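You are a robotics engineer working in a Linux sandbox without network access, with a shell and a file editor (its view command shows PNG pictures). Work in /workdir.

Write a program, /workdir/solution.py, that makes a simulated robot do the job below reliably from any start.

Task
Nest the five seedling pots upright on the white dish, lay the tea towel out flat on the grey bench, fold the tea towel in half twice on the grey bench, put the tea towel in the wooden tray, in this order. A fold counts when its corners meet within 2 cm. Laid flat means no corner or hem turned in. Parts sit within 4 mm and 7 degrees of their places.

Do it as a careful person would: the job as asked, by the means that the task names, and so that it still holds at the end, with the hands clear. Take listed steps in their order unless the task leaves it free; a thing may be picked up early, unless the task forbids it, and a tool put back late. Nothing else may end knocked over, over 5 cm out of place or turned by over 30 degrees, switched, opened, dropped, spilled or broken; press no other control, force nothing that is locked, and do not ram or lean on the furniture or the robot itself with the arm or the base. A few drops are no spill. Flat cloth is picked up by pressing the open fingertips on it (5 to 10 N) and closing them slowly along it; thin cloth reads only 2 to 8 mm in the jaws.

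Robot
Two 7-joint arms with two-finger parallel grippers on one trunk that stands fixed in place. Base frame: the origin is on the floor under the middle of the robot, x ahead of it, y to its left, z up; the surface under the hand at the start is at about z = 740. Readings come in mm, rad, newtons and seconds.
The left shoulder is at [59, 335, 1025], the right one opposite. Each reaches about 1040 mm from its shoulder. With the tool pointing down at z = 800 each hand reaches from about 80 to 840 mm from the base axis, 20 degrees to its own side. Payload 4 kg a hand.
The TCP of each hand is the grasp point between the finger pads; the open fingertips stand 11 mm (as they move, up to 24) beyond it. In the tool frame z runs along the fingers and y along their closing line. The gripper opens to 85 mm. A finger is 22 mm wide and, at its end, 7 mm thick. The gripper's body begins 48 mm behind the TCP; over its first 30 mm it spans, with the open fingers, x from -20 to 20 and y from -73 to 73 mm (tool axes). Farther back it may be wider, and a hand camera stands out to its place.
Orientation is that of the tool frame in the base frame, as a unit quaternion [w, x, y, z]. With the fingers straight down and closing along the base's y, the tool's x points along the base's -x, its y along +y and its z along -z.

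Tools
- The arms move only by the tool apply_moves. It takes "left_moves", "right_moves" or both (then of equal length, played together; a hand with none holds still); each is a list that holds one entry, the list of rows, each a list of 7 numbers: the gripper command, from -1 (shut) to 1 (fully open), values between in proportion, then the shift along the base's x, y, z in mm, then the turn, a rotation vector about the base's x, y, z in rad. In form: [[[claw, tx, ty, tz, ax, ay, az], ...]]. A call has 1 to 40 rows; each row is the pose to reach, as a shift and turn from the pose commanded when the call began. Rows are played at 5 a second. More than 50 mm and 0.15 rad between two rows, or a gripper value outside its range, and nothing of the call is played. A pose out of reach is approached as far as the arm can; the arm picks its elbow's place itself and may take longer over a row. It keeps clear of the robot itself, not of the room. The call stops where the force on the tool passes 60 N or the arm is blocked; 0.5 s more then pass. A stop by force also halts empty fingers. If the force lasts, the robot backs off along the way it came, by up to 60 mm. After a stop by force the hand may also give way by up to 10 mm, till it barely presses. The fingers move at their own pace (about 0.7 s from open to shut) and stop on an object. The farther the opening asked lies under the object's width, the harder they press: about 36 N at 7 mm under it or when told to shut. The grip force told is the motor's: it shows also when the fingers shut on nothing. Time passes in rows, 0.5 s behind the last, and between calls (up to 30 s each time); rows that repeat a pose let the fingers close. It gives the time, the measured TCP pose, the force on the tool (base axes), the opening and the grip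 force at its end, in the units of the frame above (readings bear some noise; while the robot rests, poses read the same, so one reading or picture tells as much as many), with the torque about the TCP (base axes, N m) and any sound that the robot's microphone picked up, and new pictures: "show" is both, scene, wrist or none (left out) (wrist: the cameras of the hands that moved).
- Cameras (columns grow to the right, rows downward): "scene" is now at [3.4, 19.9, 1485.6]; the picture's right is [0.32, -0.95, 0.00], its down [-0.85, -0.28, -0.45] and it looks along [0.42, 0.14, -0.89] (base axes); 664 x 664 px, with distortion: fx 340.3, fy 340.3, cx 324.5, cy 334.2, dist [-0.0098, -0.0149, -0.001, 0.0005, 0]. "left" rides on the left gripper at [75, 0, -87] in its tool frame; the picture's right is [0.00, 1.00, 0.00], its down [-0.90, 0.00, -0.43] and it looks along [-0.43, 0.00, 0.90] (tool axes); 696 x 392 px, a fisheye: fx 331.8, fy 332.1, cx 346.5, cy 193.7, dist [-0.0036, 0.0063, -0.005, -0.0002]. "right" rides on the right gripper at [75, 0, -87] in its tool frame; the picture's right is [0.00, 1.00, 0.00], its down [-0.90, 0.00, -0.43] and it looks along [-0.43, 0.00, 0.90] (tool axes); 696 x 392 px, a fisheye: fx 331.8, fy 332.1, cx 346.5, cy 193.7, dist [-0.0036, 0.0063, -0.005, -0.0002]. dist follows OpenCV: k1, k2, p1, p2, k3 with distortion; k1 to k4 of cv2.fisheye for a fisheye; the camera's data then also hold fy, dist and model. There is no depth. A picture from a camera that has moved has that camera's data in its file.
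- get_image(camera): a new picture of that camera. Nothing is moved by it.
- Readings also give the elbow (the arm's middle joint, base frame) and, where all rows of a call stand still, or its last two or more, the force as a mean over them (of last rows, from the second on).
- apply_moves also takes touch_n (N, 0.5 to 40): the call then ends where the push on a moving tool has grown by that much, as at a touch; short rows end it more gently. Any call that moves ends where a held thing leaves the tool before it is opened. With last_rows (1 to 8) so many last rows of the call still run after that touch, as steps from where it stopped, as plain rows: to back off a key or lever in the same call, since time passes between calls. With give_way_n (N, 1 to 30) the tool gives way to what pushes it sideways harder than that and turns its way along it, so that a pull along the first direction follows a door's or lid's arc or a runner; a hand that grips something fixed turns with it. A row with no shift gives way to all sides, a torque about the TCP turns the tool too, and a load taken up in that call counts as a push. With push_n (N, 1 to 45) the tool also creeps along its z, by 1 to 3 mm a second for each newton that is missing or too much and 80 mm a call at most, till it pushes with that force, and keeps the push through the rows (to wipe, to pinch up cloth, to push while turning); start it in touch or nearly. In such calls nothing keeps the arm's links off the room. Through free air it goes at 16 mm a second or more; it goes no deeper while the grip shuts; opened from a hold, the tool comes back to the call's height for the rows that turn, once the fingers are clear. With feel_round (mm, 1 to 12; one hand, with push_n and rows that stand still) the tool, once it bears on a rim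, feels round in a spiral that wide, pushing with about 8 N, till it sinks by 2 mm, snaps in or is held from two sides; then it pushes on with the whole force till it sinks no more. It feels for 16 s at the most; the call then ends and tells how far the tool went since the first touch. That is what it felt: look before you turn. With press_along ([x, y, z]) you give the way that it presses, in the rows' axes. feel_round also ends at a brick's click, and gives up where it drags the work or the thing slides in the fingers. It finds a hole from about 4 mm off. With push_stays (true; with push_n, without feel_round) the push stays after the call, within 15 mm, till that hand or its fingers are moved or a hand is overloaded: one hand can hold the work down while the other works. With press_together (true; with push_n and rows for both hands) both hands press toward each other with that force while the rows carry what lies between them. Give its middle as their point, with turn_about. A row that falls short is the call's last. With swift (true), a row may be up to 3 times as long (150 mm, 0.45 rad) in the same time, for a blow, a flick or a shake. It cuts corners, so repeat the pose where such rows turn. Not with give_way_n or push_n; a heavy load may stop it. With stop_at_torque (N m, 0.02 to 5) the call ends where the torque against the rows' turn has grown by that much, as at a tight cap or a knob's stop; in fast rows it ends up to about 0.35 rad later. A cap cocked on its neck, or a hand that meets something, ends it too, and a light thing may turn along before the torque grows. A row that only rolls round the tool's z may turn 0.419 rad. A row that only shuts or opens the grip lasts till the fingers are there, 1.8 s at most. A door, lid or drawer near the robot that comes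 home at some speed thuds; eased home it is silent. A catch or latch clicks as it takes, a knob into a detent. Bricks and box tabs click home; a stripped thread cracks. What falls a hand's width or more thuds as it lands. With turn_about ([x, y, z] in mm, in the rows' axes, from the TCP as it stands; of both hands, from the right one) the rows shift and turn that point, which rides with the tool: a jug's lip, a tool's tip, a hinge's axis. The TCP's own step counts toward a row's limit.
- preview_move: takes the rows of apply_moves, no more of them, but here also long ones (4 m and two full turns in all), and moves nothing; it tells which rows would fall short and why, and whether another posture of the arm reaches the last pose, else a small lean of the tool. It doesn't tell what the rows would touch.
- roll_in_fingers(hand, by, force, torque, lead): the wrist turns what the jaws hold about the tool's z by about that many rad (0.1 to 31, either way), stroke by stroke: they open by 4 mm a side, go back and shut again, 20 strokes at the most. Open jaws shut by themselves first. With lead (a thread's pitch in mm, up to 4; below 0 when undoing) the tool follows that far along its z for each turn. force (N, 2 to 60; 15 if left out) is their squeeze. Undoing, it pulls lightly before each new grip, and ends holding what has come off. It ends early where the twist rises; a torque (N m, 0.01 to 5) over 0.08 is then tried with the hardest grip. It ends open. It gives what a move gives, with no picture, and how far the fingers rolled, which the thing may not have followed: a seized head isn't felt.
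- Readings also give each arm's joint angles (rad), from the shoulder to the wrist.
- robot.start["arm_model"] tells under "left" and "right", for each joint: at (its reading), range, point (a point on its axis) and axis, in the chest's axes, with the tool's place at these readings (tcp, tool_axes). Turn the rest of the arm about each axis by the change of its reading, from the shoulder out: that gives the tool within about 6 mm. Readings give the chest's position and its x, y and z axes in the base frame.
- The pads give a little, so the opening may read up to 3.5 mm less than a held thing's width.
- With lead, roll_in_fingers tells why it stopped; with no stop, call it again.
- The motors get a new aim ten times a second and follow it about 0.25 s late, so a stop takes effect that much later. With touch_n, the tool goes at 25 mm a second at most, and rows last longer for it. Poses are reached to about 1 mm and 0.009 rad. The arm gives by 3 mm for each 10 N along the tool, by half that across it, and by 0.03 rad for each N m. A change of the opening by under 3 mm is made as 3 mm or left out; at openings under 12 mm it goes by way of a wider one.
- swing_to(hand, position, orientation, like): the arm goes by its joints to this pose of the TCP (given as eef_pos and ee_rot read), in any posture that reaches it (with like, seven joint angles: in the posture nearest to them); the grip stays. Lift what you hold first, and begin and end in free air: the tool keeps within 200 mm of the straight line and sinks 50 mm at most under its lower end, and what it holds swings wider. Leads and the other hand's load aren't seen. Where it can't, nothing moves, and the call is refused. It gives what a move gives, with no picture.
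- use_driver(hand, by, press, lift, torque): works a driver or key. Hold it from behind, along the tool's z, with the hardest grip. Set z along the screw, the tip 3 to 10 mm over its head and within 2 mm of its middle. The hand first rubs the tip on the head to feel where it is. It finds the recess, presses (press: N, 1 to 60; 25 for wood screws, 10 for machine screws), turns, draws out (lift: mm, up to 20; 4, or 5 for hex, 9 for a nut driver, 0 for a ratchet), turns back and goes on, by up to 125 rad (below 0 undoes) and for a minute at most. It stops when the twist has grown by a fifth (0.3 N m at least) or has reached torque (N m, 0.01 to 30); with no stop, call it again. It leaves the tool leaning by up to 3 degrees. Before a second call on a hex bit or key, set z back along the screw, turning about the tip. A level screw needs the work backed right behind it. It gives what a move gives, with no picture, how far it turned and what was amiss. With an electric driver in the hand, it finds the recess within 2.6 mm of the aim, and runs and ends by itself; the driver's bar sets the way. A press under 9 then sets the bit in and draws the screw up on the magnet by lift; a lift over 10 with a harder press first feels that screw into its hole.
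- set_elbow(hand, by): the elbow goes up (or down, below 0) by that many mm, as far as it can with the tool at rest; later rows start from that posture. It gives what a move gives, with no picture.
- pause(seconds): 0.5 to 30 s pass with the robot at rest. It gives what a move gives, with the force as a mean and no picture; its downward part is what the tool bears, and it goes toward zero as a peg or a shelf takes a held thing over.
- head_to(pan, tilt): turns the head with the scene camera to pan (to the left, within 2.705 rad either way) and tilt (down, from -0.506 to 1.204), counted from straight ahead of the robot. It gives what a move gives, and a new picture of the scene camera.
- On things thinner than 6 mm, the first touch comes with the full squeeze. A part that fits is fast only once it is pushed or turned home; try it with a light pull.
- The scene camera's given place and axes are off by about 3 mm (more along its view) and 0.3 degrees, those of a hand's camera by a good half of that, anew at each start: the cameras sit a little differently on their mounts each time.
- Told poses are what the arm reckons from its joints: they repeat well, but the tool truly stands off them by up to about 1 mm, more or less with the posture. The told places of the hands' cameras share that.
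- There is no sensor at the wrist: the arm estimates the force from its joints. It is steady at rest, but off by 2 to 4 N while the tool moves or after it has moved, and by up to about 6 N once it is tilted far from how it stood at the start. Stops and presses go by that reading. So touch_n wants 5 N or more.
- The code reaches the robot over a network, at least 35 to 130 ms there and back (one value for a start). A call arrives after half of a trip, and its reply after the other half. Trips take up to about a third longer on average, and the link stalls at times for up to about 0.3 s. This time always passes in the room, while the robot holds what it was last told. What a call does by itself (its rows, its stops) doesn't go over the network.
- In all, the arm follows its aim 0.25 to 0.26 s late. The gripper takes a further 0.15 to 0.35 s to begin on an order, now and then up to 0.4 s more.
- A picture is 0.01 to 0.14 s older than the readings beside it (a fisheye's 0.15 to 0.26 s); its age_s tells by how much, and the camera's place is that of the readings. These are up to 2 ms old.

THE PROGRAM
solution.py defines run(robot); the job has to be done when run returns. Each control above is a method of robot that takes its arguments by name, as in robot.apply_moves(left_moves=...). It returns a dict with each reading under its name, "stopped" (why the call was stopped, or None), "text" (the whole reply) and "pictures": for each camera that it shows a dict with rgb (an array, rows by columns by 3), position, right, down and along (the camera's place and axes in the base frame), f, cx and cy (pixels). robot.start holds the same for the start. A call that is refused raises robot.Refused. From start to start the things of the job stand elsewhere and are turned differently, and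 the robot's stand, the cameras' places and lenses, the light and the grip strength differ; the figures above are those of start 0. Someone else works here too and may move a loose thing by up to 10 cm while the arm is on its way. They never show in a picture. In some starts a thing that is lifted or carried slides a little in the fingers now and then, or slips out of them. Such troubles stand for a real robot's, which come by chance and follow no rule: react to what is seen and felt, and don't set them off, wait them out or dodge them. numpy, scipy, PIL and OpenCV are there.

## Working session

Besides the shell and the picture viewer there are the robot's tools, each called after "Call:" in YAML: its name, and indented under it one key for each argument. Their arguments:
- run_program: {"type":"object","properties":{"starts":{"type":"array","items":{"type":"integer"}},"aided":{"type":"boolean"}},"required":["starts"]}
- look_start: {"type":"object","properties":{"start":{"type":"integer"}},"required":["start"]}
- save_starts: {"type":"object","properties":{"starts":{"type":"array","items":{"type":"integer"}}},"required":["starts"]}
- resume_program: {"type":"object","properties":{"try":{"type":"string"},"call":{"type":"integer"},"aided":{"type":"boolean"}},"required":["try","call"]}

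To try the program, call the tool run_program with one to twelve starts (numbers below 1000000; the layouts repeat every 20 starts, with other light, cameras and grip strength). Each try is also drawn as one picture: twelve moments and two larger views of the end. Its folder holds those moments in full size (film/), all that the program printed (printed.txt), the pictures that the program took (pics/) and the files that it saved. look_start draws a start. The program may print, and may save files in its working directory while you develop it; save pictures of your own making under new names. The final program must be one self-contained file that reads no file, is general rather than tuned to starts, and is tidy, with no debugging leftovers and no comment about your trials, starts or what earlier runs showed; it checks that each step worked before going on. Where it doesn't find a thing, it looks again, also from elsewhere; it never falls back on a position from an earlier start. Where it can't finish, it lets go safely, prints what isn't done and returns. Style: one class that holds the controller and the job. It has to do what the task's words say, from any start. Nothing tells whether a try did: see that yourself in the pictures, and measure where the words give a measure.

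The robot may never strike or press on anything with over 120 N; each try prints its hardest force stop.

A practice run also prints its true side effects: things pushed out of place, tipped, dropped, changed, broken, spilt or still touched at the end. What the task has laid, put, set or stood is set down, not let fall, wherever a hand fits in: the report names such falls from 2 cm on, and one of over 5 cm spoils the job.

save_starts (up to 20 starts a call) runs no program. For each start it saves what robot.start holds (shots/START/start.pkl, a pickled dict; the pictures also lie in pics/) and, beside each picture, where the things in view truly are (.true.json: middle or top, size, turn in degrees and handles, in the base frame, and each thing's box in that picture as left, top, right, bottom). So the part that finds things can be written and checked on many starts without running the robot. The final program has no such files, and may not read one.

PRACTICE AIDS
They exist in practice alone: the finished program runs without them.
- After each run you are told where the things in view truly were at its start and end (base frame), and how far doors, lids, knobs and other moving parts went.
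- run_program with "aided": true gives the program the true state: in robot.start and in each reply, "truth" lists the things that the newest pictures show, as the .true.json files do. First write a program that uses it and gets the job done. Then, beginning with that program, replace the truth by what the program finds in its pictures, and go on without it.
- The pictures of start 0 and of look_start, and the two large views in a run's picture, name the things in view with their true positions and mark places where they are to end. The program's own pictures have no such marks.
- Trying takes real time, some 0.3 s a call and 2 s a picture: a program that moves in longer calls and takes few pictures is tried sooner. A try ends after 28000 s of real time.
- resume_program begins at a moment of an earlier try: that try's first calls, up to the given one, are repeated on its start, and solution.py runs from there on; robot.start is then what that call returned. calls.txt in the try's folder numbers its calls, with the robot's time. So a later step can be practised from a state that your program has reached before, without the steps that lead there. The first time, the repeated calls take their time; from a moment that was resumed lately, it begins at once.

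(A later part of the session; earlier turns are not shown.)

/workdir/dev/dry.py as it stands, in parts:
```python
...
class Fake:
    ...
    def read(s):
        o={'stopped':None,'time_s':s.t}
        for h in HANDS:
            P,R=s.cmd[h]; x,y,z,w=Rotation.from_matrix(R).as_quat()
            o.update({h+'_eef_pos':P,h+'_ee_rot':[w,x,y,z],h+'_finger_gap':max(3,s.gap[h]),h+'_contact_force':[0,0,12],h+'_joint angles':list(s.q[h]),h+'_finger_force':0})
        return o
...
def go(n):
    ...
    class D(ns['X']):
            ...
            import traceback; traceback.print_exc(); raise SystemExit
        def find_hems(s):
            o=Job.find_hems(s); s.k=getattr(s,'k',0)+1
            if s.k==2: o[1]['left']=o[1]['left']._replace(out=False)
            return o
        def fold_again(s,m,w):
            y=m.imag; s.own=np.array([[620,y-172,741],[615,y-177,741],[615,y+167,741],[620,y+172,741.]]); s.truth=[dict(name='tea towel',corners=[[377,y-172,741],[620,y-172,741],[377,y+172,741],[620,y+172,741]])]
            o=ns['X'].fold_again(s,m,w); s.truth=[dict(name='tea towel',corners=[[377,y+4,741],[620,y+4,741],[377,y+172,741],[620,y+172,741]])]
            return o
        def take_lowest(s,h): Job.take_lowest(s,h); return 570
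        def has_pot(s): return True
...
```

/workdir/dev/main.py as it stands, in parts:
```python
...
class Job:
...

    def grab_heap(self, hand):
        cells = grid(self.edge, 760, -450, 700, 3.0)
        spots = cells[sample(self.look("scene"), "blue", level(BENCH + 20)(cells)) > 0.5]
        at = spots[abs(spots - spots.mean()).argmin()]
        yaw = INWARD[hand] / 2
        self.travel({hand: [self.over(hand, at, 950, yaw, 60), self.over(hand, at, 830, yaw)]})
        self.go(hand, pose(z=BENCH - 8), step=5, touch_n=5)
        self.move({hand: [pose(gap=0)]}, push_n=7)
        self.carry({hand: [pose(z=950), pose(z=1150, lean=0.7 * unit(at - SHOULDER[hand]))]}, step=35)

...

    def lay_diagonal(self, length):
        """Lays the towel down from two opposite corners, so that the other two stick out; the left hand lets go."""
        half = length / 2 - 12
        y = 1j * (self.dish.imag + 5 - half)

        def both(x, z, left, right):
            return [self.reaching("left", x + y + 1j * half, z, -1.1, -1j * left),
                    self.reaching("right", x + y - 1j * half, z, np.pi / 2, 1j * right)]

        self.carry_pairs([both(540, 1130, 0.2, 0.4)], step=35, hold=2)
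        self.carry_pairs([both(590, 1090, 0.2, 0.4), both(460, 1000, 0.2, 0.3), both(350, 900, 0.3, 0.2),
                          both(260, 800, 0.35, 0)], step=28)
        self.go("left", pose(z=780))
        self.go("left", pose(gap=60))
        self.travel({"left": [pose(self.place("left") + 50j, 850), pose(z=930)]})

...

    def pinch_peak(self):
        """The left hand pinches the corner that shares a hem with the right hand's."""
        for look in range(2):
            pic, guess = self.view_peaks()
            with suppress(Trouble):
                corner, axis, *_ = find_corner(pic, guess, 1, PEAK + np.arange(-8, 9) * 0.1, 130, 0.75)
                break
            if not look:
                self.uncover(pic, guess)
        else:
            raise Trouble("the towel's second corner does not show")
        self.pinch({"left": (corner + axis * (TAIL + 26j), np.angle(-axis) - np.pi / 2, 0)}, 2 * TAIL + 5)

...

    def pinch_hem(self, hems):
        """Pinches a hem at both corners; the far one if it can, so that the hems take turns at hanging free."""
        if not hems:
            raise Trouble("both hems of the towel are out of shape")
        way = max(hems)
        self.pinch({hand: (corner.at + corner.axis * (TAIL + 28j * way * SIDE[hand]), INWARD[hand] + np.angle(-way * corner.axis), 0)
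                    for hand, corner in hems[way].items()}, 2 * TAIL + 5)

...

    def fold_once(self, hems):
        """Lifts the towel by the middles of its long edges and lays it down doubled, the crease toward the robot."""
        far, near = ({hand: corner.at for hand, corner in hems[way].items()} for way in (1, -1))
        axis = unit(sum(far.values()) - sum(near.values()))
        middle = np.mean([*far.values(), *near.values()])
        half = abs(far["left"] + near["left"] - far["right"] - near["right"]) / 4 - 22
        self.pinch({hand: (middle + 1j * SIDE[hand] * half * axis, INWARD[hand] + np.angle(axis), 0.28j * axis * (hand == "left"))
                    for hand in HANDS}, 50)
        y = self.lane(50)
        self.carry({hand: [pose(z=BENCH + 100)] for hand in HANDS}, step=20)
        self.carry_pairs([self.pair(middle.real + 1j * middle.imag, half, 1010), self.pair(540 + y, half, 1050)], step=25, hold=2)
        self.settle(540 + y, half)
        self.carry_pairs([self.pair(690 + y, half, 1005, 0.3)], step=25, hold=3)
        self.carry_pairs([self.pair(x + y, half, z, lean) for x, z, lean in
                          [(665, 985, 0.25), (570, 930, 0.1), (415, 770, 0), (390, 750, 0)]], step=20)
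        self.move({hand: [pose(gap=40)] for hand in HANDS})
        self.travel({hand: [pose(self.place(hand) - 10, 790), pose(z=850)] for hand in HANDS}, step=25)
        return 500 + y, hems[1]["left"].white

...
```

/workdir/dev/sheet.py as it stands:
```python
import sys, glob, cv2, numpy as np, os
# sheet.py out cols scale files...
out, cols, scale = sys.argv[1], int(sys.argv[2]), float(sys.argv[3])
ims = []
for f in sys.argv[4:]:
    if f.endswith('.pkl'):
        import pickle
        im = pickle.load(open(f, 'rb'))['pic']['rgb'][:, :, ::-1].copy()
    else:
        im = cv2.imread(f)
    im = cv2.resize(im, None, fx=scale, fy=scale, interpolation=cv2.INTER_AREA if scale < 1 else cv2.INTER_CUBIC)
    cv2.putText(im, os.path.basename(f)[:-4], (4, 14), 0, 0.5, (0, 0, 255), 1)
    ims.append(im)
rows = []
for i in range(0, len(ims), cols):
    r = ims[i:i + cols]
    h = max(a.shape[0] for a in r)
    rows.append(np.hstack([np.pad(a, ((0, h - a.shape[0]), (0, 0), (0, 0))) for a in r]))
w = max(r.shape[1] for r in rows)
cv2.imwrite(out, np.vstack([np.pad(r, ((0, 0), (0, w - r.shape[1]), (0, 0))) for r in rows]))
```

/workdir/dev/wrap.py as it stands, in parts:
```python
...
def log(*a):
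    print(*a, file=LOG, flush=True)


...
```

```bash
cd /workdir; for s in 0 2 3 4 8 9 10 11 12 13 15 19; do echo "--- $s: $(grep -E "^== " runs/018_start$s/log.txt | sed -E 's/^== ([a-z_]+).*/\1/' | sed 's/grab_heap/G/;s/take_lowest/t/;s/lay_diagonal/D/;s/pinch_peak/P/;s/spread/S/;s/smooth//;s/find_hems/f/;s/iron/i/;s/pinch_hem/H/;s/let_go/ LETGO /;s/fold_once/ F1/;s/fold_again/ F2/;s/stow/ ST/' | tr -d '\n')"; grep -E "^(RES|EXP|TROUBLE)" runs/018_start$s/log.txt | cut -c1-260; done
```

```text
--- 0: GttttDP LETGO GttDPSfH LETGO 
--- 2: GttDP LETGO GttDPSfifHSfif F1 F2 ST
RES1 True (6.0+20.0j, 4.0+3.0j) top (618.0+61.0j, 620.0+391.0j) crease (373.0+47.0j, 375.0+387.0j)
EXP2 45 66 d 19.8 gaps 4.1 6.5 moved (52.0, 33.0, -5.00, -5.00)
RES2 64.8 (-11.0-51.0j, -8.0-14.0j, -1.0+13.0j, -4.0+11.0j) static moved (-1.0+13.0j, 0.0+14.0j)
EXP3 0 gaps 6.0 4.1 moved (-5.00, 1.00, -2.00, -2.00)
RES3 0 49.6 (-8.6-40.1j, -2.3-3.6j, 7.1+22.7j, 3.9+21.0j) -> (-4.9-16.0j, -4.8-22.3j, 7.1+11.6j, 2.6+26.8j) in tray 119.8+74.0j
--- 3: GttDPSfHSfifHSfif F1 F2 ST
RES1 True (-1.0+1.0j, 7.0+1.0j) top (618.0+9.0j, 619.0+355.0j) crease (372.0+8.0j, 376.0+351.0j)
EXP2 39 47 d 1.01 gaps 6.0 5.5 moved (29.0, 23.0, -6.00, -6.00)
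RES2 8.54 (-1.0-3.0j, 1.0+5.0j, 0.0+3.0j, -7.0+2.0j) static moved (0.0+3.0j, 0.0+3.0j)
EXP3 0 gaps 12.7 4.3 moved (5.00, 6.00, 6.00, 6.00)
RES3 0 23.3 (0.8-4.7j, 2.7+3.3j, 1.7+1.3j, -5.3+0.2j) -> (1.6-12.2j, -2.3+2.3j, 2.9-0.9j, -2.2+10.8j) in tray 119.5+98.7j
--- 4: GtttDPSfHS LETGO 
TROUBLE spread_809 what the hand held slipped out stopped in row 27 (left hand): the held thing left the tool; the commanded pose is now the measured one
--- 8: GtttDPSfif F1 F2 ST
RES1 True (6.0+6.0j, 7.0+5.0j) top (621.0+155.0j, 619.0+499.0j) crease (376.0+152.0j, 374.0+494.0j)
EXP2 39 51 d 5.90 gaps 7.7 4.8 moved (38.0, 32.0, -6.00, -6.00)
RES2 19.4 (-12.0-7.0j, -3.0+6.0j, 4.0+4.0j, -3.0-1.0j) static moved (4.0+4.0j, 4.0+4.0j)
EXP3 1 gaps 4.8 4.0 moved (-1.00, 2.00, -2.00, -2.00)
RES3 1 42.4 (-8.4-7.6j, 0.5+5.5j, 7.5+3.6j, 0.5-1.5j) -> (0.5-23.5j, -3.1-2.8j, 4.9+7.5j, -2.4+18.8j) in tray 119.0+90.0j
--- 9: GttDPSfif F1 F2 ST
RES1 True (4.0-5.0j, 6.0-5.0j) top (621.0-35.0j, 619.0+312.0j) crease (373.0-30.0j, 377.0+312.0j)
EXP2 45 56 d -4.96 gaps 3.5 7.2 moved (36.0, 39.0, -5.00, -5.00)
RES2 35.2 (2.0+0.0j, -2.0-35.0j, 0.0-2.0j, 5.0-6.0j) static moved (6.0-7.0j, 5.0-6.0j)
EXP3 1 gaps 4.3 4.1 moved (0.00, 1.00, -2.00, -2.00)
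RES3 1 57.9 (0.3+10.8j, -2.2-24.4j, -1.6+8.7j, 3.5+4.9j) -> (4.6+0.2j, -3.0-30.1j, -5.6+27.7j, 4.1+2.2j) in tray 129.3+82.8j
--- 10: GttDPSfif F1 F2 ST
RES1 False (5.0+8.0j, 7.0+10.0j) top (620.0-31.0j, 615.0+314.0j) crease (376.0-35.0j, 372.0+306.0j)
EXP2 39 52 d 7.87 gaps 11.5 5.3 moved (33.0, 30.0, -5.00, -4.00)
RES2 76.8 (-10.0-77.0j, 1.0-1.0j, 5.0-5.0j, -3.0-14.0j) static moved (5.0-5.0j, 4.0-4.0j)
EXP3 2 gaps 13.6 9.3 moved (65.0, 4.00, 3.00, 3.00)
RES3 2 18.7 (-4.8-53.2j, 1.2+23.4j, 5.5+19.7j, -1.9+10.1j) -> (-0.5-12.0j, -4.4+6.3j, 6.4+2.6j, -1.6+3.1j) in tray 111.8+103.0j
--- 11: GttDPSfH LETGO GttttDPSfHSfi LETGO 
--- 12: GttDPSfif F1 F2 ST
RES1 True (-2.0-4.0j, 3.0-4.0j) top (615.0+63.0j, 619.0+406.0j) crease (375.0+69.0j, 375.0+408.0j)
EXP2 39 49 d -4.03 gaps 7.6 7.9 moved (32.0, 36.0, -4.00, -4.00)
RES2 26.5 (-6.0-16.0j, -3.0+8.0j, 5.0+6.0j, -1.0+10.0j) static moved (5.0+6.0j, 2.0+6.0j)
EXP3 2 gaps 7.2 8.8 moved (11.0, 8.00, 4.00, 5.00)
RES3 2 31.3 (-4.6-18.0j, -1.8+6.0j, 6.2+4.1j, 0.2+8.0j) -> (-6.2-17.1j, -9.6+1.9j, 12.0+2.7j, 3.8+12.5j) in tray 125.7+95.0j
--- 13: GttDPSfif F1 F2 ST
RES1 False (7.0+9.0j, 3.0+8.0j) top (619.0+70.0j, 619.0+416.0j) crease (377.0+67.0j, 376.0+410.0j)
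EXP2 45 59 d 8.87 gaps 10.5 10.7 moved (44.0, 35.0, -1.00, -1.00)
RES2 26.4 (-11.0-21.0j, -4.0-11.0j, 0.0+3.0j, -3.0-6.0j) static moved (0.0+3.0j, 0.0+2.0j)
EXP3 0 gaps 12.0 8.0 moved (5.00, 5.00, 2.00, 2.00)
RES3 0 29.5 (-6.2-12.4j, 0.5-2.2j, 4.3+11.8j, 1.4+2.8j) -> (3.4-16.9j, 0.2-6.6j, -0.8+11.4j, -2.7+12.0j) in tray 104.2+99.1j
--- 15: GttDPSfH LETGO GttDPSfif F1 F2 ST
RES1 True (17.0-5.0j, 72.0+38.0j) top (620.0+42.0j, 616.0+387.0j) crease (378.0+42.0j, 365.0+376.0j)
EXP2 39 50 d -5.38 gaps 7.7 5.5 moved (34.0, 31.0, -14.0, -3.00)
RES2 85.0 (-26.0-16.0j, -16.0+25.0j, 5.0-7.0j, -73.0-38.0j) static moved (5.0-7.0j, <180.0)
EXP3 0 gaps 12.5 7.2 moved (8.00, 10.0, 8.00, 11.0)
RES3 0 62.4 (1.6-7.0j, 11.0+34.2j, 32.5+2.5j, -45.0-29.7j) -> (11.3-32.7j, 10.3+7.3j, 9.2+12.2j, -30.8+13.3j) in tray 93.5+98.3j
--- 19: GttDPS LETGO GtttDPSfH LETGO 
```

```bash
cd /workdir && python dev/both.py /tmp/a.png 10 160 730 2.4 'find_hems' runs/018_start{0,2,3,4,8,9,10,11,12,13,15,19} 
```

```text
30
```

View /tmp/a.png

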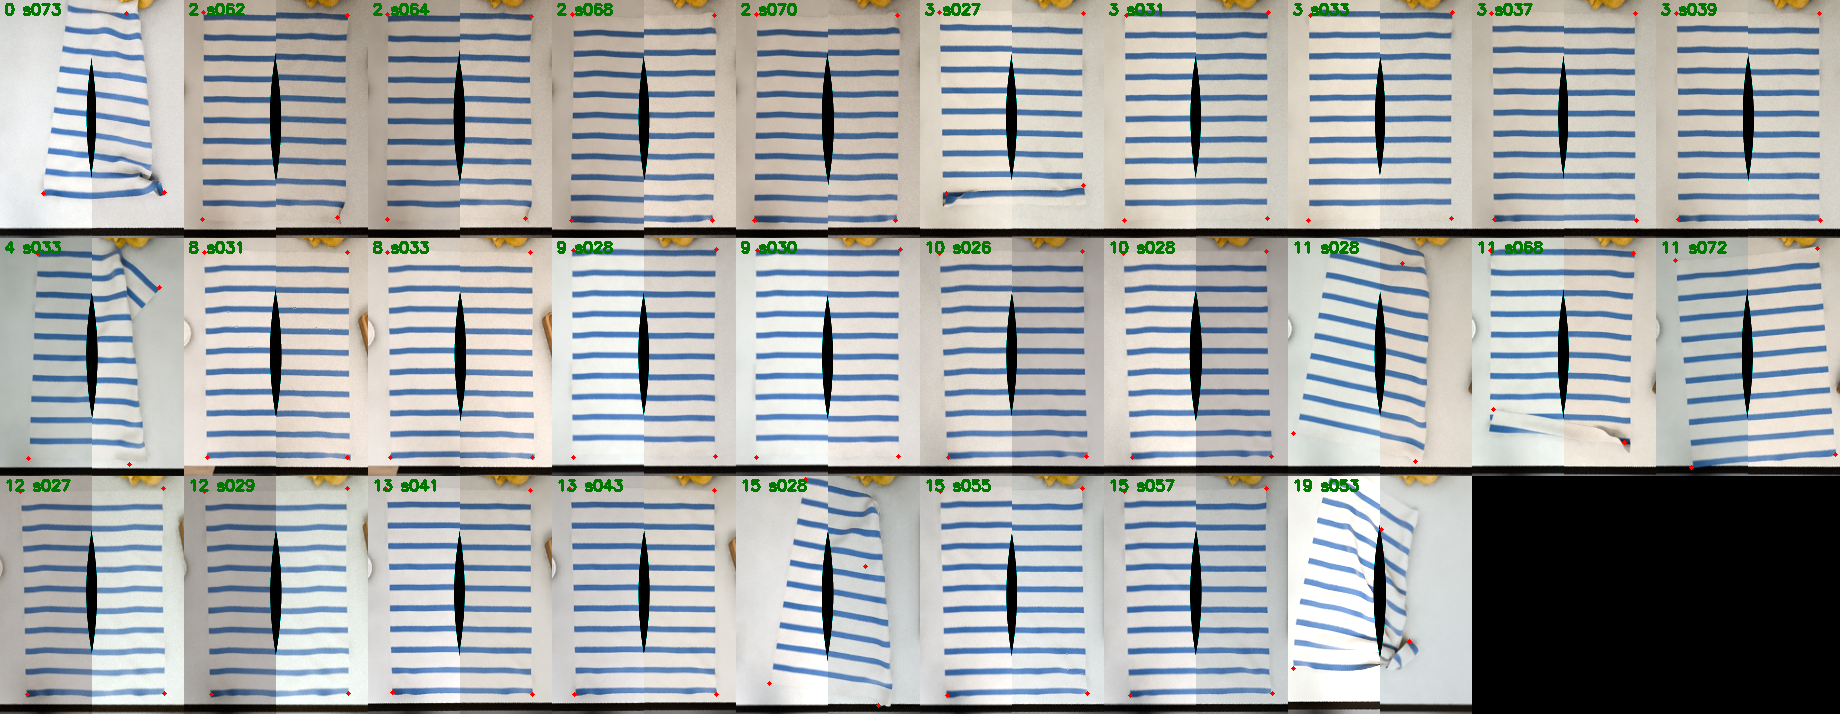

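```bash
cd /workdir && python - <<'E'
import re,glob,ast,numpy as np
for run in sorted(glob.glob('runs/01[4678]_*')):
    L=open(run+'/log.txt').read().splitlines(); out=[]
    for i,l in enumerate(L):
        if l.startswith('== pinch_peak'):
            pk=None; hang=None; first=None
            for m in L[i+1:]:
                if m.startswith('== let_go') or m.startswith('== grab'): break
                k=re.match(r'\s+s\d+_(\w+) (\[\[.*\]\]) open ([\d.]+)',m)
                if k and 'view_peaks' in k[1]: pk=float(k[3])
                if k and 'view_sides' in k[1]: first=np.array(ast.literal_eval(k[2])); break
                k=re.search(r'hang_\d+ \| l [\d.]+([-+][\d.]+)j z12.*\| r [\d.]+([-+][\d.]+)j',m)
                if k: hang=float(k[1])-float(k[2])
            if first is not None:
                c=first[:,0]+1j*first[:,1]; o=np.argsort(c.real)
                out.append(f"[pk {pk} hang {hang:.0f} farW {abs(c[o[2]]-c[o[3]]):.0f} nearW {abs(c[o[0]]-c[o[1]]):.0f}]")
    print(run[5:],*out)
E
diff <(sed -n '/def hang(/,/def slide/p' dev/main_v4.py) <(sed -n '/def hang(/,/def slide/p' dev/main.py); grep -n "def pinch_peak" -A16 dev/main_v4.py | tail -4
```

```text
014_start0 [pk None hang 315 farW 344 nearW 285]
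014_start10 [pk None hang 290 farW 346 nearW 292]
014_start11 [pk None hang 324 farW 344 nearW 276]
014_start12
014_start13 [pk None hang 270 farW 329 nearW 187]
014_start14 [pk None hang 311 farW 346 nearW 304]
014_start15 [pk None hang 278 farW 340 nearW 269]
014_start17 [pk None hang 324 farW 344 nearW 299]
014_start19
014_start4
014_start8
014_start9 [pk None hang 316 farW 342 nearW 299]
016_start0 [pk 0.36 hang 303 farW 347 nearW 320]
016_start10 [pk 0.49 hang 348 farW 343 nearW 294] [pk 0.42 hang 290 farW 347 nearW 250]
016_start11 [pk 0.49 hang 305 farW 343 nearW 330]
016_start12 [pk 0.53 hang 300 farW 345 nearW 223]
016_start13 [pk 0.52 hang 303 farW 347 nearW 276] [pk 0.55 hang 304 farW 328 nearW 311] [pk 0.42 hang 311 farW 343 nearW 320]
016_start14 [pk 0.44 hang 318 farW 343 nearW 317]
016_start15 [pk 0.39 hang 278 farW 202 nearW 209] [pk 0.5 hang 264 farW 327 nearW 328]
016_start2 [pk 0.37 hang 309 farW 345 nearW 281]
016_start3 [pk 0.47 hang 293 farW 344 nearW 324] [pk 0.56 hang 303 farW 327 nearW 334]
016_start4 [pk 0.54 hang 306 farW 343 nearW 243] [pk 0.52 hang 317 farW 344 nearW 300]
016_start8 [pk 0.45 hang 305 farW 225 nearW 294] [pk 0.48 hang 258 farW 206 nearW 258]
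016_start9 [pk 0.38 hang 293 farW 343 nearW 253] [pk 0.53 hang 321 farW 161 nearW 295]
017_start0 [pk 0.48 hang 291 farW 347 nearW 317]
017_start10 [pk 0.45 hang 294 farW 345 nearW 317]
017_start11 [pk 0.41 hang 285 farW 347 nearW 313]
017_start12 [pk 0.46 hang 298 farW 347 nearW 319]
017_start13 [pk 0.44 hang 334 farW 128 nearW 224] [pk 0.47 hang 251 farW 348 nearW 256]
017_start15 [pk 0.43 hang 292 farW 290 nearW 296] [pk 0.51 hang 266 farW 140 nearW 292]
017_start19 [pk 0.39 hang 299 farW 325 nearW 331]
017_start2
017_start3 [pk 0.38 hang 311 farW 339 nearW 334]
017_start4 [pk 0.54 hang 295 farW 348 nearW 325]
017_start8 [pk 0.5 hang 289 farW 206 nearW 294]
017_start9 [pk 0.45 hang 306 farW 347 nearW 317]
018_start0 [pk 0.39 hang 278 farW 147 nearW 308]
018_start10 [pk 0.41 hang 315 farW 344 nearW 306]
018_start11 [pk 0.52 hang 296 farW 177 nearW 202] [pk 0.51 hang 314 farW 343 nearW 323]
018_start12 [pk 0.46 hang 305 farW 346 nearW 265]
018_start13 [pk 0.43 hang 284 farW 344 nearW 266]
018_start15 [pk 0.42 hang 284 farW 250 nearW 259] [pk 0.5 hang 299 farW 343 nearW 282]
018_start19 [pk 0.6 hang 204 farW 127 nearW 219] [pk 0.44 hang 301 farW 183 nearW 273]
018_start2 [pk 0.52 hang 285 farW 345 nearW 244]
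018_start3 [pk 0.48 hang 299 farW 345 nearW 320]
018_start4 [pk 0.32 hang 287 farW 293 nearW 203]
018_start8 [pk 0.47 hang 289 farW 344 nearW 268]
018_start9 [pk 0.45 hang 302 farW 345 nearW 268]
758-    def lane(self):
759-        centre, axis, length, width = self.tray
760-        tray = centre.imag + abs(axis.imag) * length / 2 + abs(axis.real) * width / 2
761-        return 1j * ((tray + self.dish.imag - DISH_RADIUS) / 2 - 5)
```

```bash
cd /workdir && ls runs/018_start3/*.pkl | tail -14; python dev/sheet.py /tmp/a.png 5 0.55 $(for s in 3 8 2 9 10 12 13; do ls runs/018_start$s/s*fold_again*left.pkl runs/018_start$s/s*view_top*left.pkl; done)
```

```text
runs/018_start3/s041_settle_1117_scene.pkl
runs/018_start3/s042_settle_1120_scene.pkl
runs/018_start3/s043_view_edges_1131_left.pkl
runs/018_start3/s044_view_edges_1131_right.pkl
runs/018_start3/s045_corners_1102_left.pkl
runs/018_start3/s046_fold_again_1162_left.pkl
runs/018_start3/s047_fold_again_1162_scene.pkl
runs/018_start3/s048_fold_again_1164_left.pkl
runs/018_start3/s049_fold_again_1166_left.pkl
runs/018_start3/s050_view_top_1136_left.pkl
runs/018_start3/s051_corners_1102_left.pkl
runs/018_start3/s052_stow_1190_left.pkl
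runs/018_start3/s053_stow_1196_left.pkl
runs/018_start3/s054_view_top_1136_right.pkl
```

View /tmp/a.png

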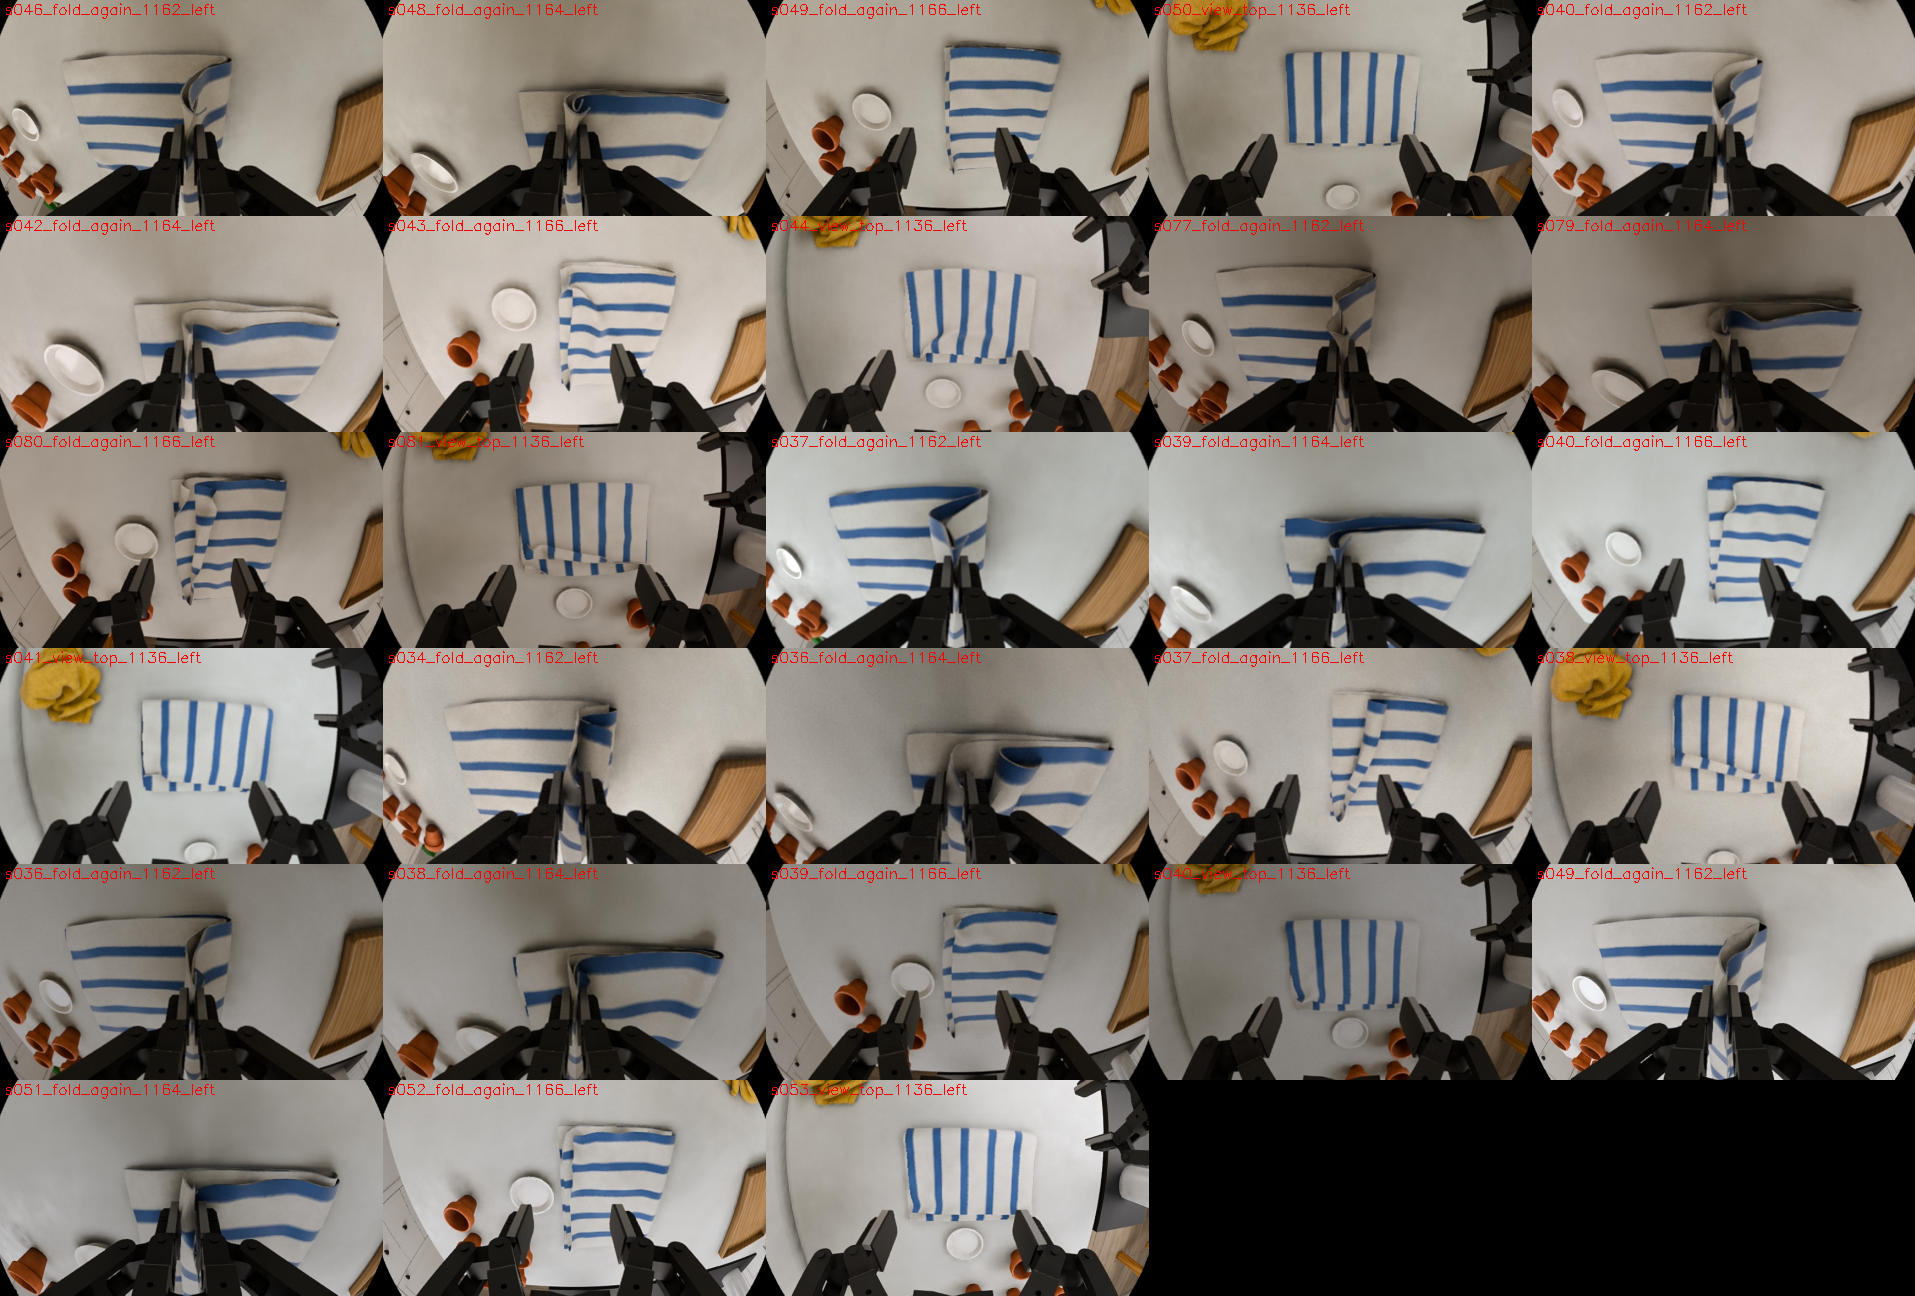

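```bash
cd /workdir && cat dev/x5.py | head -90; sed -n '/def lay_in_line/,/^    # The whole/p' dev/main_v4.py; grep -n "def fold_again" -A22 dev/main_v4.py
```

```text
    F2 = [(1, 75, 6, 8), (0, 75, 6, 8), (1, 60, 6, 6), (1, 75, 11, 8), (0, 60, 9, 6), (1, 75, 6, 1)]
    ST = [("edge", 80, 7, 0.04, 1), ("edge", 60, 7, 0.05, 1), ("top", 80, 6, 0, 0), ("edge", 80, 7, 0.04, 0),
          ("edge", 80, 12, 0.02, 1), ("edge", 48, 7, 0.07, 1)]
    ORDER = [0, 2, 3, 4, 8, 9, 10, 11, 12, 13, 14, 15, 17, 19, 1, 5, 6, 7, 16, 18]
    index = property(lambda s: s.ORDER.index(s.layout))
    OFF1 = property(lambda s: (0, -4, 4)[s.index % 3])
    STEPS1 = property(lambda s: (1, 5)[s.index // 3 % 2])
    restarts = 0

    def corners(self, camera):
        self.look(camera)
        return self.own[:, 0] + 1j * self.own[:, 1]

    def carry_pairs(self, pairs, **k):
        Job.carry_pairs(self, pairs, **k)
        if k.get("hold"):
            self.look("scene")

    def let_go(self):
        log("== let_go", traceback.format_exc().splitlines()[-1])
        self.restarts += 1
        Job.let_go(self)
        if self.restarts >= 3 or self.now["time_s"] > 520:
            raise RuntimeError("enough")

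    def fold_again(self, middle, white):
        log("== fold_again")
        self.park("right")
        corner, axis = self.view_fold("left", middle, 1, BENCH + 4, WIDTH, white)
        centre = corner + axis * (-LENGTH / 4 + 3 + 1j * WIDTH / 2)
        half, first = 97, self.own[:, 0] + 1j * self.own[:, 1]
        c0 = first
        for cycle in range(3):
            seq, gap, push, steps = v = self.F2[(self.index + 2 * cycle + self.index // 6 * cycle) % 6]
            at = centre + 1j * (c0 - first).mean().imag
            spots = self.line_up(at, half, axis)
            for group in (("right",), ("left",)) if seq else (HANDS,):
                self.pinch({hand: spots[hand] for hand in group}, gap, push, steps, layers=2)
            c1 = self.corners("left")
            width = lambda c: np.array([abs(c[0] - c[3]), abs(c[1] - c[2])])[::-1 if white else 1]
            log("EXP2", cycle, v, "gaps", self.opening("left"), self.opening("right"), "width top, bottom", rnd(width(c0)),
                "gather", rnd(width(c0) - width(c1)), "moved", rnd((c1 - c0).imag))
            if cycle < 2:
                self.move({hand: [pose(gap=g) for g in (14, 25, 36, 47, 57, 66, 73, 79, 85)] for hand in HANDS}, push_n=7)
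                self.travel({hand: [pose(z=800)] for hand in HANDS})
                c0 = self.corners("left")
        self.carry({hand: [pose(z=BENCH + 70)] for hand in HANDS}, step=15)
        self.carry_pairs([self.in_line(at, half, 930, axis)], step=20)
        self.lay_in_line(centre + 25j * axis, half, axis, 135, BENCH + 2)
        self.move({hand: [pose(gap=40)] for hand in HANDS})
        self.travel({hand: [pose(self.place(hand) + 10j * axis, 790), pose(z=850)] for hand in HANDS}, step=25)
        return centre - 50j * axis, axis, white

    def stow(self, middle, axis, white):
        log("== stow")
        self.locate_tray()
        for cycle in range(3):
            self.travel({"right": [pose(self.place("right") - 200j)]})
            self.park("right")
            corner, axis = self.view_fold("left", middle, axis, BENCH + 8, WIDTH / 2 - 10, white)
            quad = np.array([t for t in self.truth if t["name"] == "tea towel"][0]["corners"])
            quad = quad[:, 0] + 1j * quad[:, 1]
            a, b = sorted(sorted(quad, key=lambda p: -p.imag)[:2], key=lambda p: p.real)
            seen = corner + axis * (-LENGTH / 4 + 3 + 1j * (WIDTH / 2 - 5))
            crease = seen + 1j * axis * np.clip((((a + b) / 2 - seen) / axis).imag, -25, 25)
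            c0 = self.own[:, 0] + 1j * self.own[:, 1]
            mode, gap, push, lean, still = v = self.ST[(self.index + 2 * cycle + self.index // 6 * cycle) % 6]
            half = 92
            at = crease + 1j * axis * (9 - gap / 2 if mode == "edge" else -15 - gap / 2)
            spots = self.line_up(at, half, axis, -1j * axis * lean)
            if mode == "top":
                for hand in ("right", "left"):
                    self.pinch({hand: spots[hand]}, gap, push, 8, layers=4)
            else:
                self.press(spots, gap, push, layers=2)
                self.look("left")
                self.shut(spots, push, gap // 4 if still else 8, -1j * axis * gap / 2 * still)
            c1 = self.corners("left")
            self.look("right")
            log("EXP4", cycle, v, "crease", rnd(crease), rnd(seen), "gaps", self.opening("left"), self.opening("right"), "moved", rnd((c1 - c0).imag))
            at = (self.place("left") + self.place("right")) / 2
            length = 175 - gap if mode == "edge" else 150 - gap
            self.carry_pairs([self.in_line(at - 12j * axis, half, 790, axis), self.in_line(at - 50j * axis, half, 860, axis),
                              self.in_line(at - 50j * axis, half, 930, axis)], step=18)
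            if cycle < 2:
                end, floor = crease - 1j * axis * (170 - length), BENCH + 2
            else:
                centre, axis, *_ = self.tray
                end, floor = centre + 1j * axis * (length - 85), BENCH + 8
            self.lay_in_line(end, half, axis, length, floor)
    def lay_in_line(self, end, half, axis, length, floor):
        """Lays down what hangs from both hands by so long a flap, drawing it to the left till the hands are at an end."""
        self.carry_pairs([self.in_line(end - 1j * axis * (length + 65), half, floor + length + 55, axis)], step=20, hold=3)
        way = [(length + 50, length + 30), (0.6 * length + 25, 0.9 * length), (20, 33), (0, 12)]
        self.carry_pairs([self.in_line(end - 1j * axis * back, half, floor + z, axis) for back, z in way], step=16)

    # The whole job
```

```bash
cd /workdir && cat dev/folds.py; for s in 0 2 3 4 8 9 10 11 12 13 14 15; do echo "-- $s"; awk '/^== fold_again/{f=1} /^== stow|^== let_go/{f=0} f' runs/016_start$s/log.txt | grep -E "^    s[0-9]|shut|EXP|RES" | sed -E 's/F\[[^]]*\]//g' | cut -c1-170 | head -9; done
```

```text
import sys,re,glob
for run in sys.argv[1:]:
    on=False; print('---',run[5:])
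    for l in open(run+'/log.txt'):
        if l.startswith('== fold_once'): on=True
        if l.startswith('== let_go'):
            if on: print(l.strip()[:120])
            on=False
        if not on: continue
        m=re.search(r's(\d+)_(\w+?)_\d+_(\w+) (\[\[.*\]\])',l)
        if m: print('  ',m[1],m[2][:10],m[3][0],m[4].replace(', ',',').replace('],[',' '))
        elif 'find_stripes' in l: print('     ',l.strip()[15:])
        elif re.search(r' (fold_once|pinch_line)_\d+ \|.*\|',l) and re.search(r'gap [0-9]\.',l) and 'z7[45]' and re.search(r'z7[345]',l): print('     ',re.sub(r' F\[[^\]]*\]','',l.strip())[9:140])
-- 0
    s062_view_fold_884_left [[524, 29, 744], [529, 36, 749], [531, 379, 741], [526, 357, 743]] open 0.51
490s/2205 shut_623 | r 316.6+211.2j z742.6  gap 3.5 gf 6 
499s/2276 shut_623 | l 510.5+211.3j z743.2  gap 4.1 gf 36 
    s063_corners_1050_left [[512, 48, 744], [522, 73, 748], [530, 351, 744], [527, 346, 742]] open 0.43
EXP2 0 (1, 75, 6, 8) gaps 4.1 3.5 width top, bottom (343.0, 328.0) gather (64.9, 29.6) moved (19.0, 37.0, -28.0, -11.0)
    s064_corners_1050_left [[514, 23, 744], [523, 48, 748], [525, 374, 745], [522, 368, 744]] open 0.5
514s/2353 shut_623 | r 316.4+214.8j z742.7  gap 3.5 gf 33 
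521s/2393 shut_623 | l 509.9+212.5j z743.2  gap 8.7 gf 36 
    s065_corners_1050_left [[513, 46, 743], [523, 72, 748], [527, 352, 745], [525, 347, 744]] open 0.44
-- 2
    s043_view_fold_884_left [[519, 25, 741], [529, 38, 745], [532, 384, 745], [522, 369, 742]] open 0.51
335s/1610 shut_623 | l 508.0+222.4j z743.1  gap 12.1 gf 32 | r 315.0+224.3j z743.2  gap 3.6 gf 35 
    s044_corners_1050_left [[519, 52, 741], [528, 66, 745], [531, 353, 744], [524, 341, 742]] open 0.42
EXP2 0 (0, 75, 6, 8) gaps 12.1 3.6 width top, bottom (346.0, 344.0) gather (59.0, 55.0) moved (27.0, 28.0, -31.0, -28.0)
    s045_corners_1050_left [[518, 27, 741], [527, 42, 743], [532, 378, 746], [525, 366, 742]] open 0.49
352s/1726 shut_623 | r 316.1+225.4j z742.9  gap 4.1 gf 35 
361s/1793 shut_623 | l 510.5+221.5j z742.8  gap 4.1 gf 35 
    s046_corners_1050_left [[517, 53, 741], [526, 68, 744], [536, 344, 745], [527, 337, 742]] open 0.41
EXP2 1 (1, 75, 11, 8) gaps 4.1 4.1 width top, bottom (336.0, 339.1) gather (59.9, 54.9) moved (26.0, 26.0, -34.0, -29.0)
-- 3
-- 4
-- 8
-- 9
-- 10
    s067_view_fold_884_left [[525, 351, 741], [530, 355, 743], [529, 9, 742], [524, 9, 741]] open 0.51
501s/2388 shut_623 | r 319.9+193.2j z742.9  gap 8.1 gf 41 
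510s/2437 shut_623 | l 512.6+192.5j z743.0  gap 10.5 gf 39 
    s068_corners_1050_left [[530, 323, 741], [535, 325, 743], [541, 57, 741], [524, 35, 743]] open 0.42
EXP2 0 (1, 75, 6, 8) gaps 10.5 8.1 width top, bottom (346.0, 342.0) gather (77.9, 53.9) moved (-28.0, -30.0, 48.0, 26.0)
    s069_corners_1050_left [[523, 351, 741], [528, 352, 743], [543, 39, 741], [526, 17, 743]] open 0.49
530s/2541 shut_623 | r 321.4+202.1j z743.3  gap 3.7 gf 10 
537s/2585 shut_623 | l 513.9+202.0j z742.5  gap 4.3 gf 26 
    s070_corners_1050_left [[517, 323, 741], [522, 321, 742], [539, 71, 741], [523, 50, 743]] open 0.4
-- 11
    s086_view_fold_884_left [[522, 394, 741], [529, 392, 747], [529, 47, 750], [523, 53, 741]] open 0.5
634s/3064 shut_623 | l 509.5+222.3j z744.8  gap 4.9 gf 34 | r 317.8+223.1j z743.0  gap 4.5 gf 12 
    s087_corners_1050_left [[533, 342, 741], [538, 340, 748], [530, 84, 750], [524, 86, 741]] open 0.39
EXP2 0 (0, 75, 6, 8) gaps 4.9 4.5 width top, bottom (345.0, 341.0) gather (88.9, 84.8) moved (-52.0, -52.0, 37.0, 33.0)
    s088_corners_1050_left [[535, 362, 741], [540, 361, 748], [531, 59, 751], [525, 61, 741]] open 0.47
651s/3166 shut_623 | l 510.1+211.6j z744.2  gap 11.9 gf 34 | r 318.6+214.3j z742.5  gap 4.5 gf 34 
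    s089_corners_1050_left [[522, 374, 741], [528, 371, 749], [527, 78, 750], [521, 80, 741]] open 0.43
EXP2 1 (0, 60, 9, 6) gaps 11.9 4.5 width top, bottom (302.1, 301.2) gather (9.13, 7.16) moved (12.0, 10.0, 19.0, 19.0)
    s090_corners_1050_left [[522, 382, 741], [528, 380, 748], [533, 57, 751], [527, 58, 741]] open 0.49
-- 12
-- 13
-- 14
    s044_view_fold_884_left [[526, 1, 741], [530, 12, 744], [529, 356, 745], [525, 346, 741]] open 0.51
324s/1485 shut_623 | l 509.9+194.1j z743.9  gap 11.9 gf 32 | r 318.9+196.3j z743.4  gap 2.3 gf 32 
    s045_corners_1050_left [[525, 24, 741], [529, 35, 744], [537, 329, 746], [533, 323, 741]] open 0.44
EXP2 0 (0, 60, 9, 6) gaps 11.9 2.3 width top, bottom (344.0, 345.0) gather (49.9, 45.9) moved (23.0, 23.0, -27.0, -23.0)
    s046_corners_1050_left [[522, 4, 741], [526, 15, 744], [527, 350, 746], [524, 345, 741]] open 0.49
340s/1568 shut_623 | l 509.4+194.7j z744.0  gap 12.5 gf 30 | r 316.7+195.0j z742.9  gap 4.1 gf 32 
    s047_corners_1050_left [[528, 32, 741], [531, 43, 744], [526, 323, 746], [523, 318, 741]] open 0.41
EXP2 1 (0, 75, 6, 8) gaps 12.5 4.1 width top, bottom (335.0, 341.0) gather (55.0, 55.0) moved (28.0, 28.0, -27.0, -27.0)
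    s048_corners_1050_left [[529, 30, 741], [532, 42, 744], [527, 349, 746], [524, 344, 741]] open 0.46
-- 15
```

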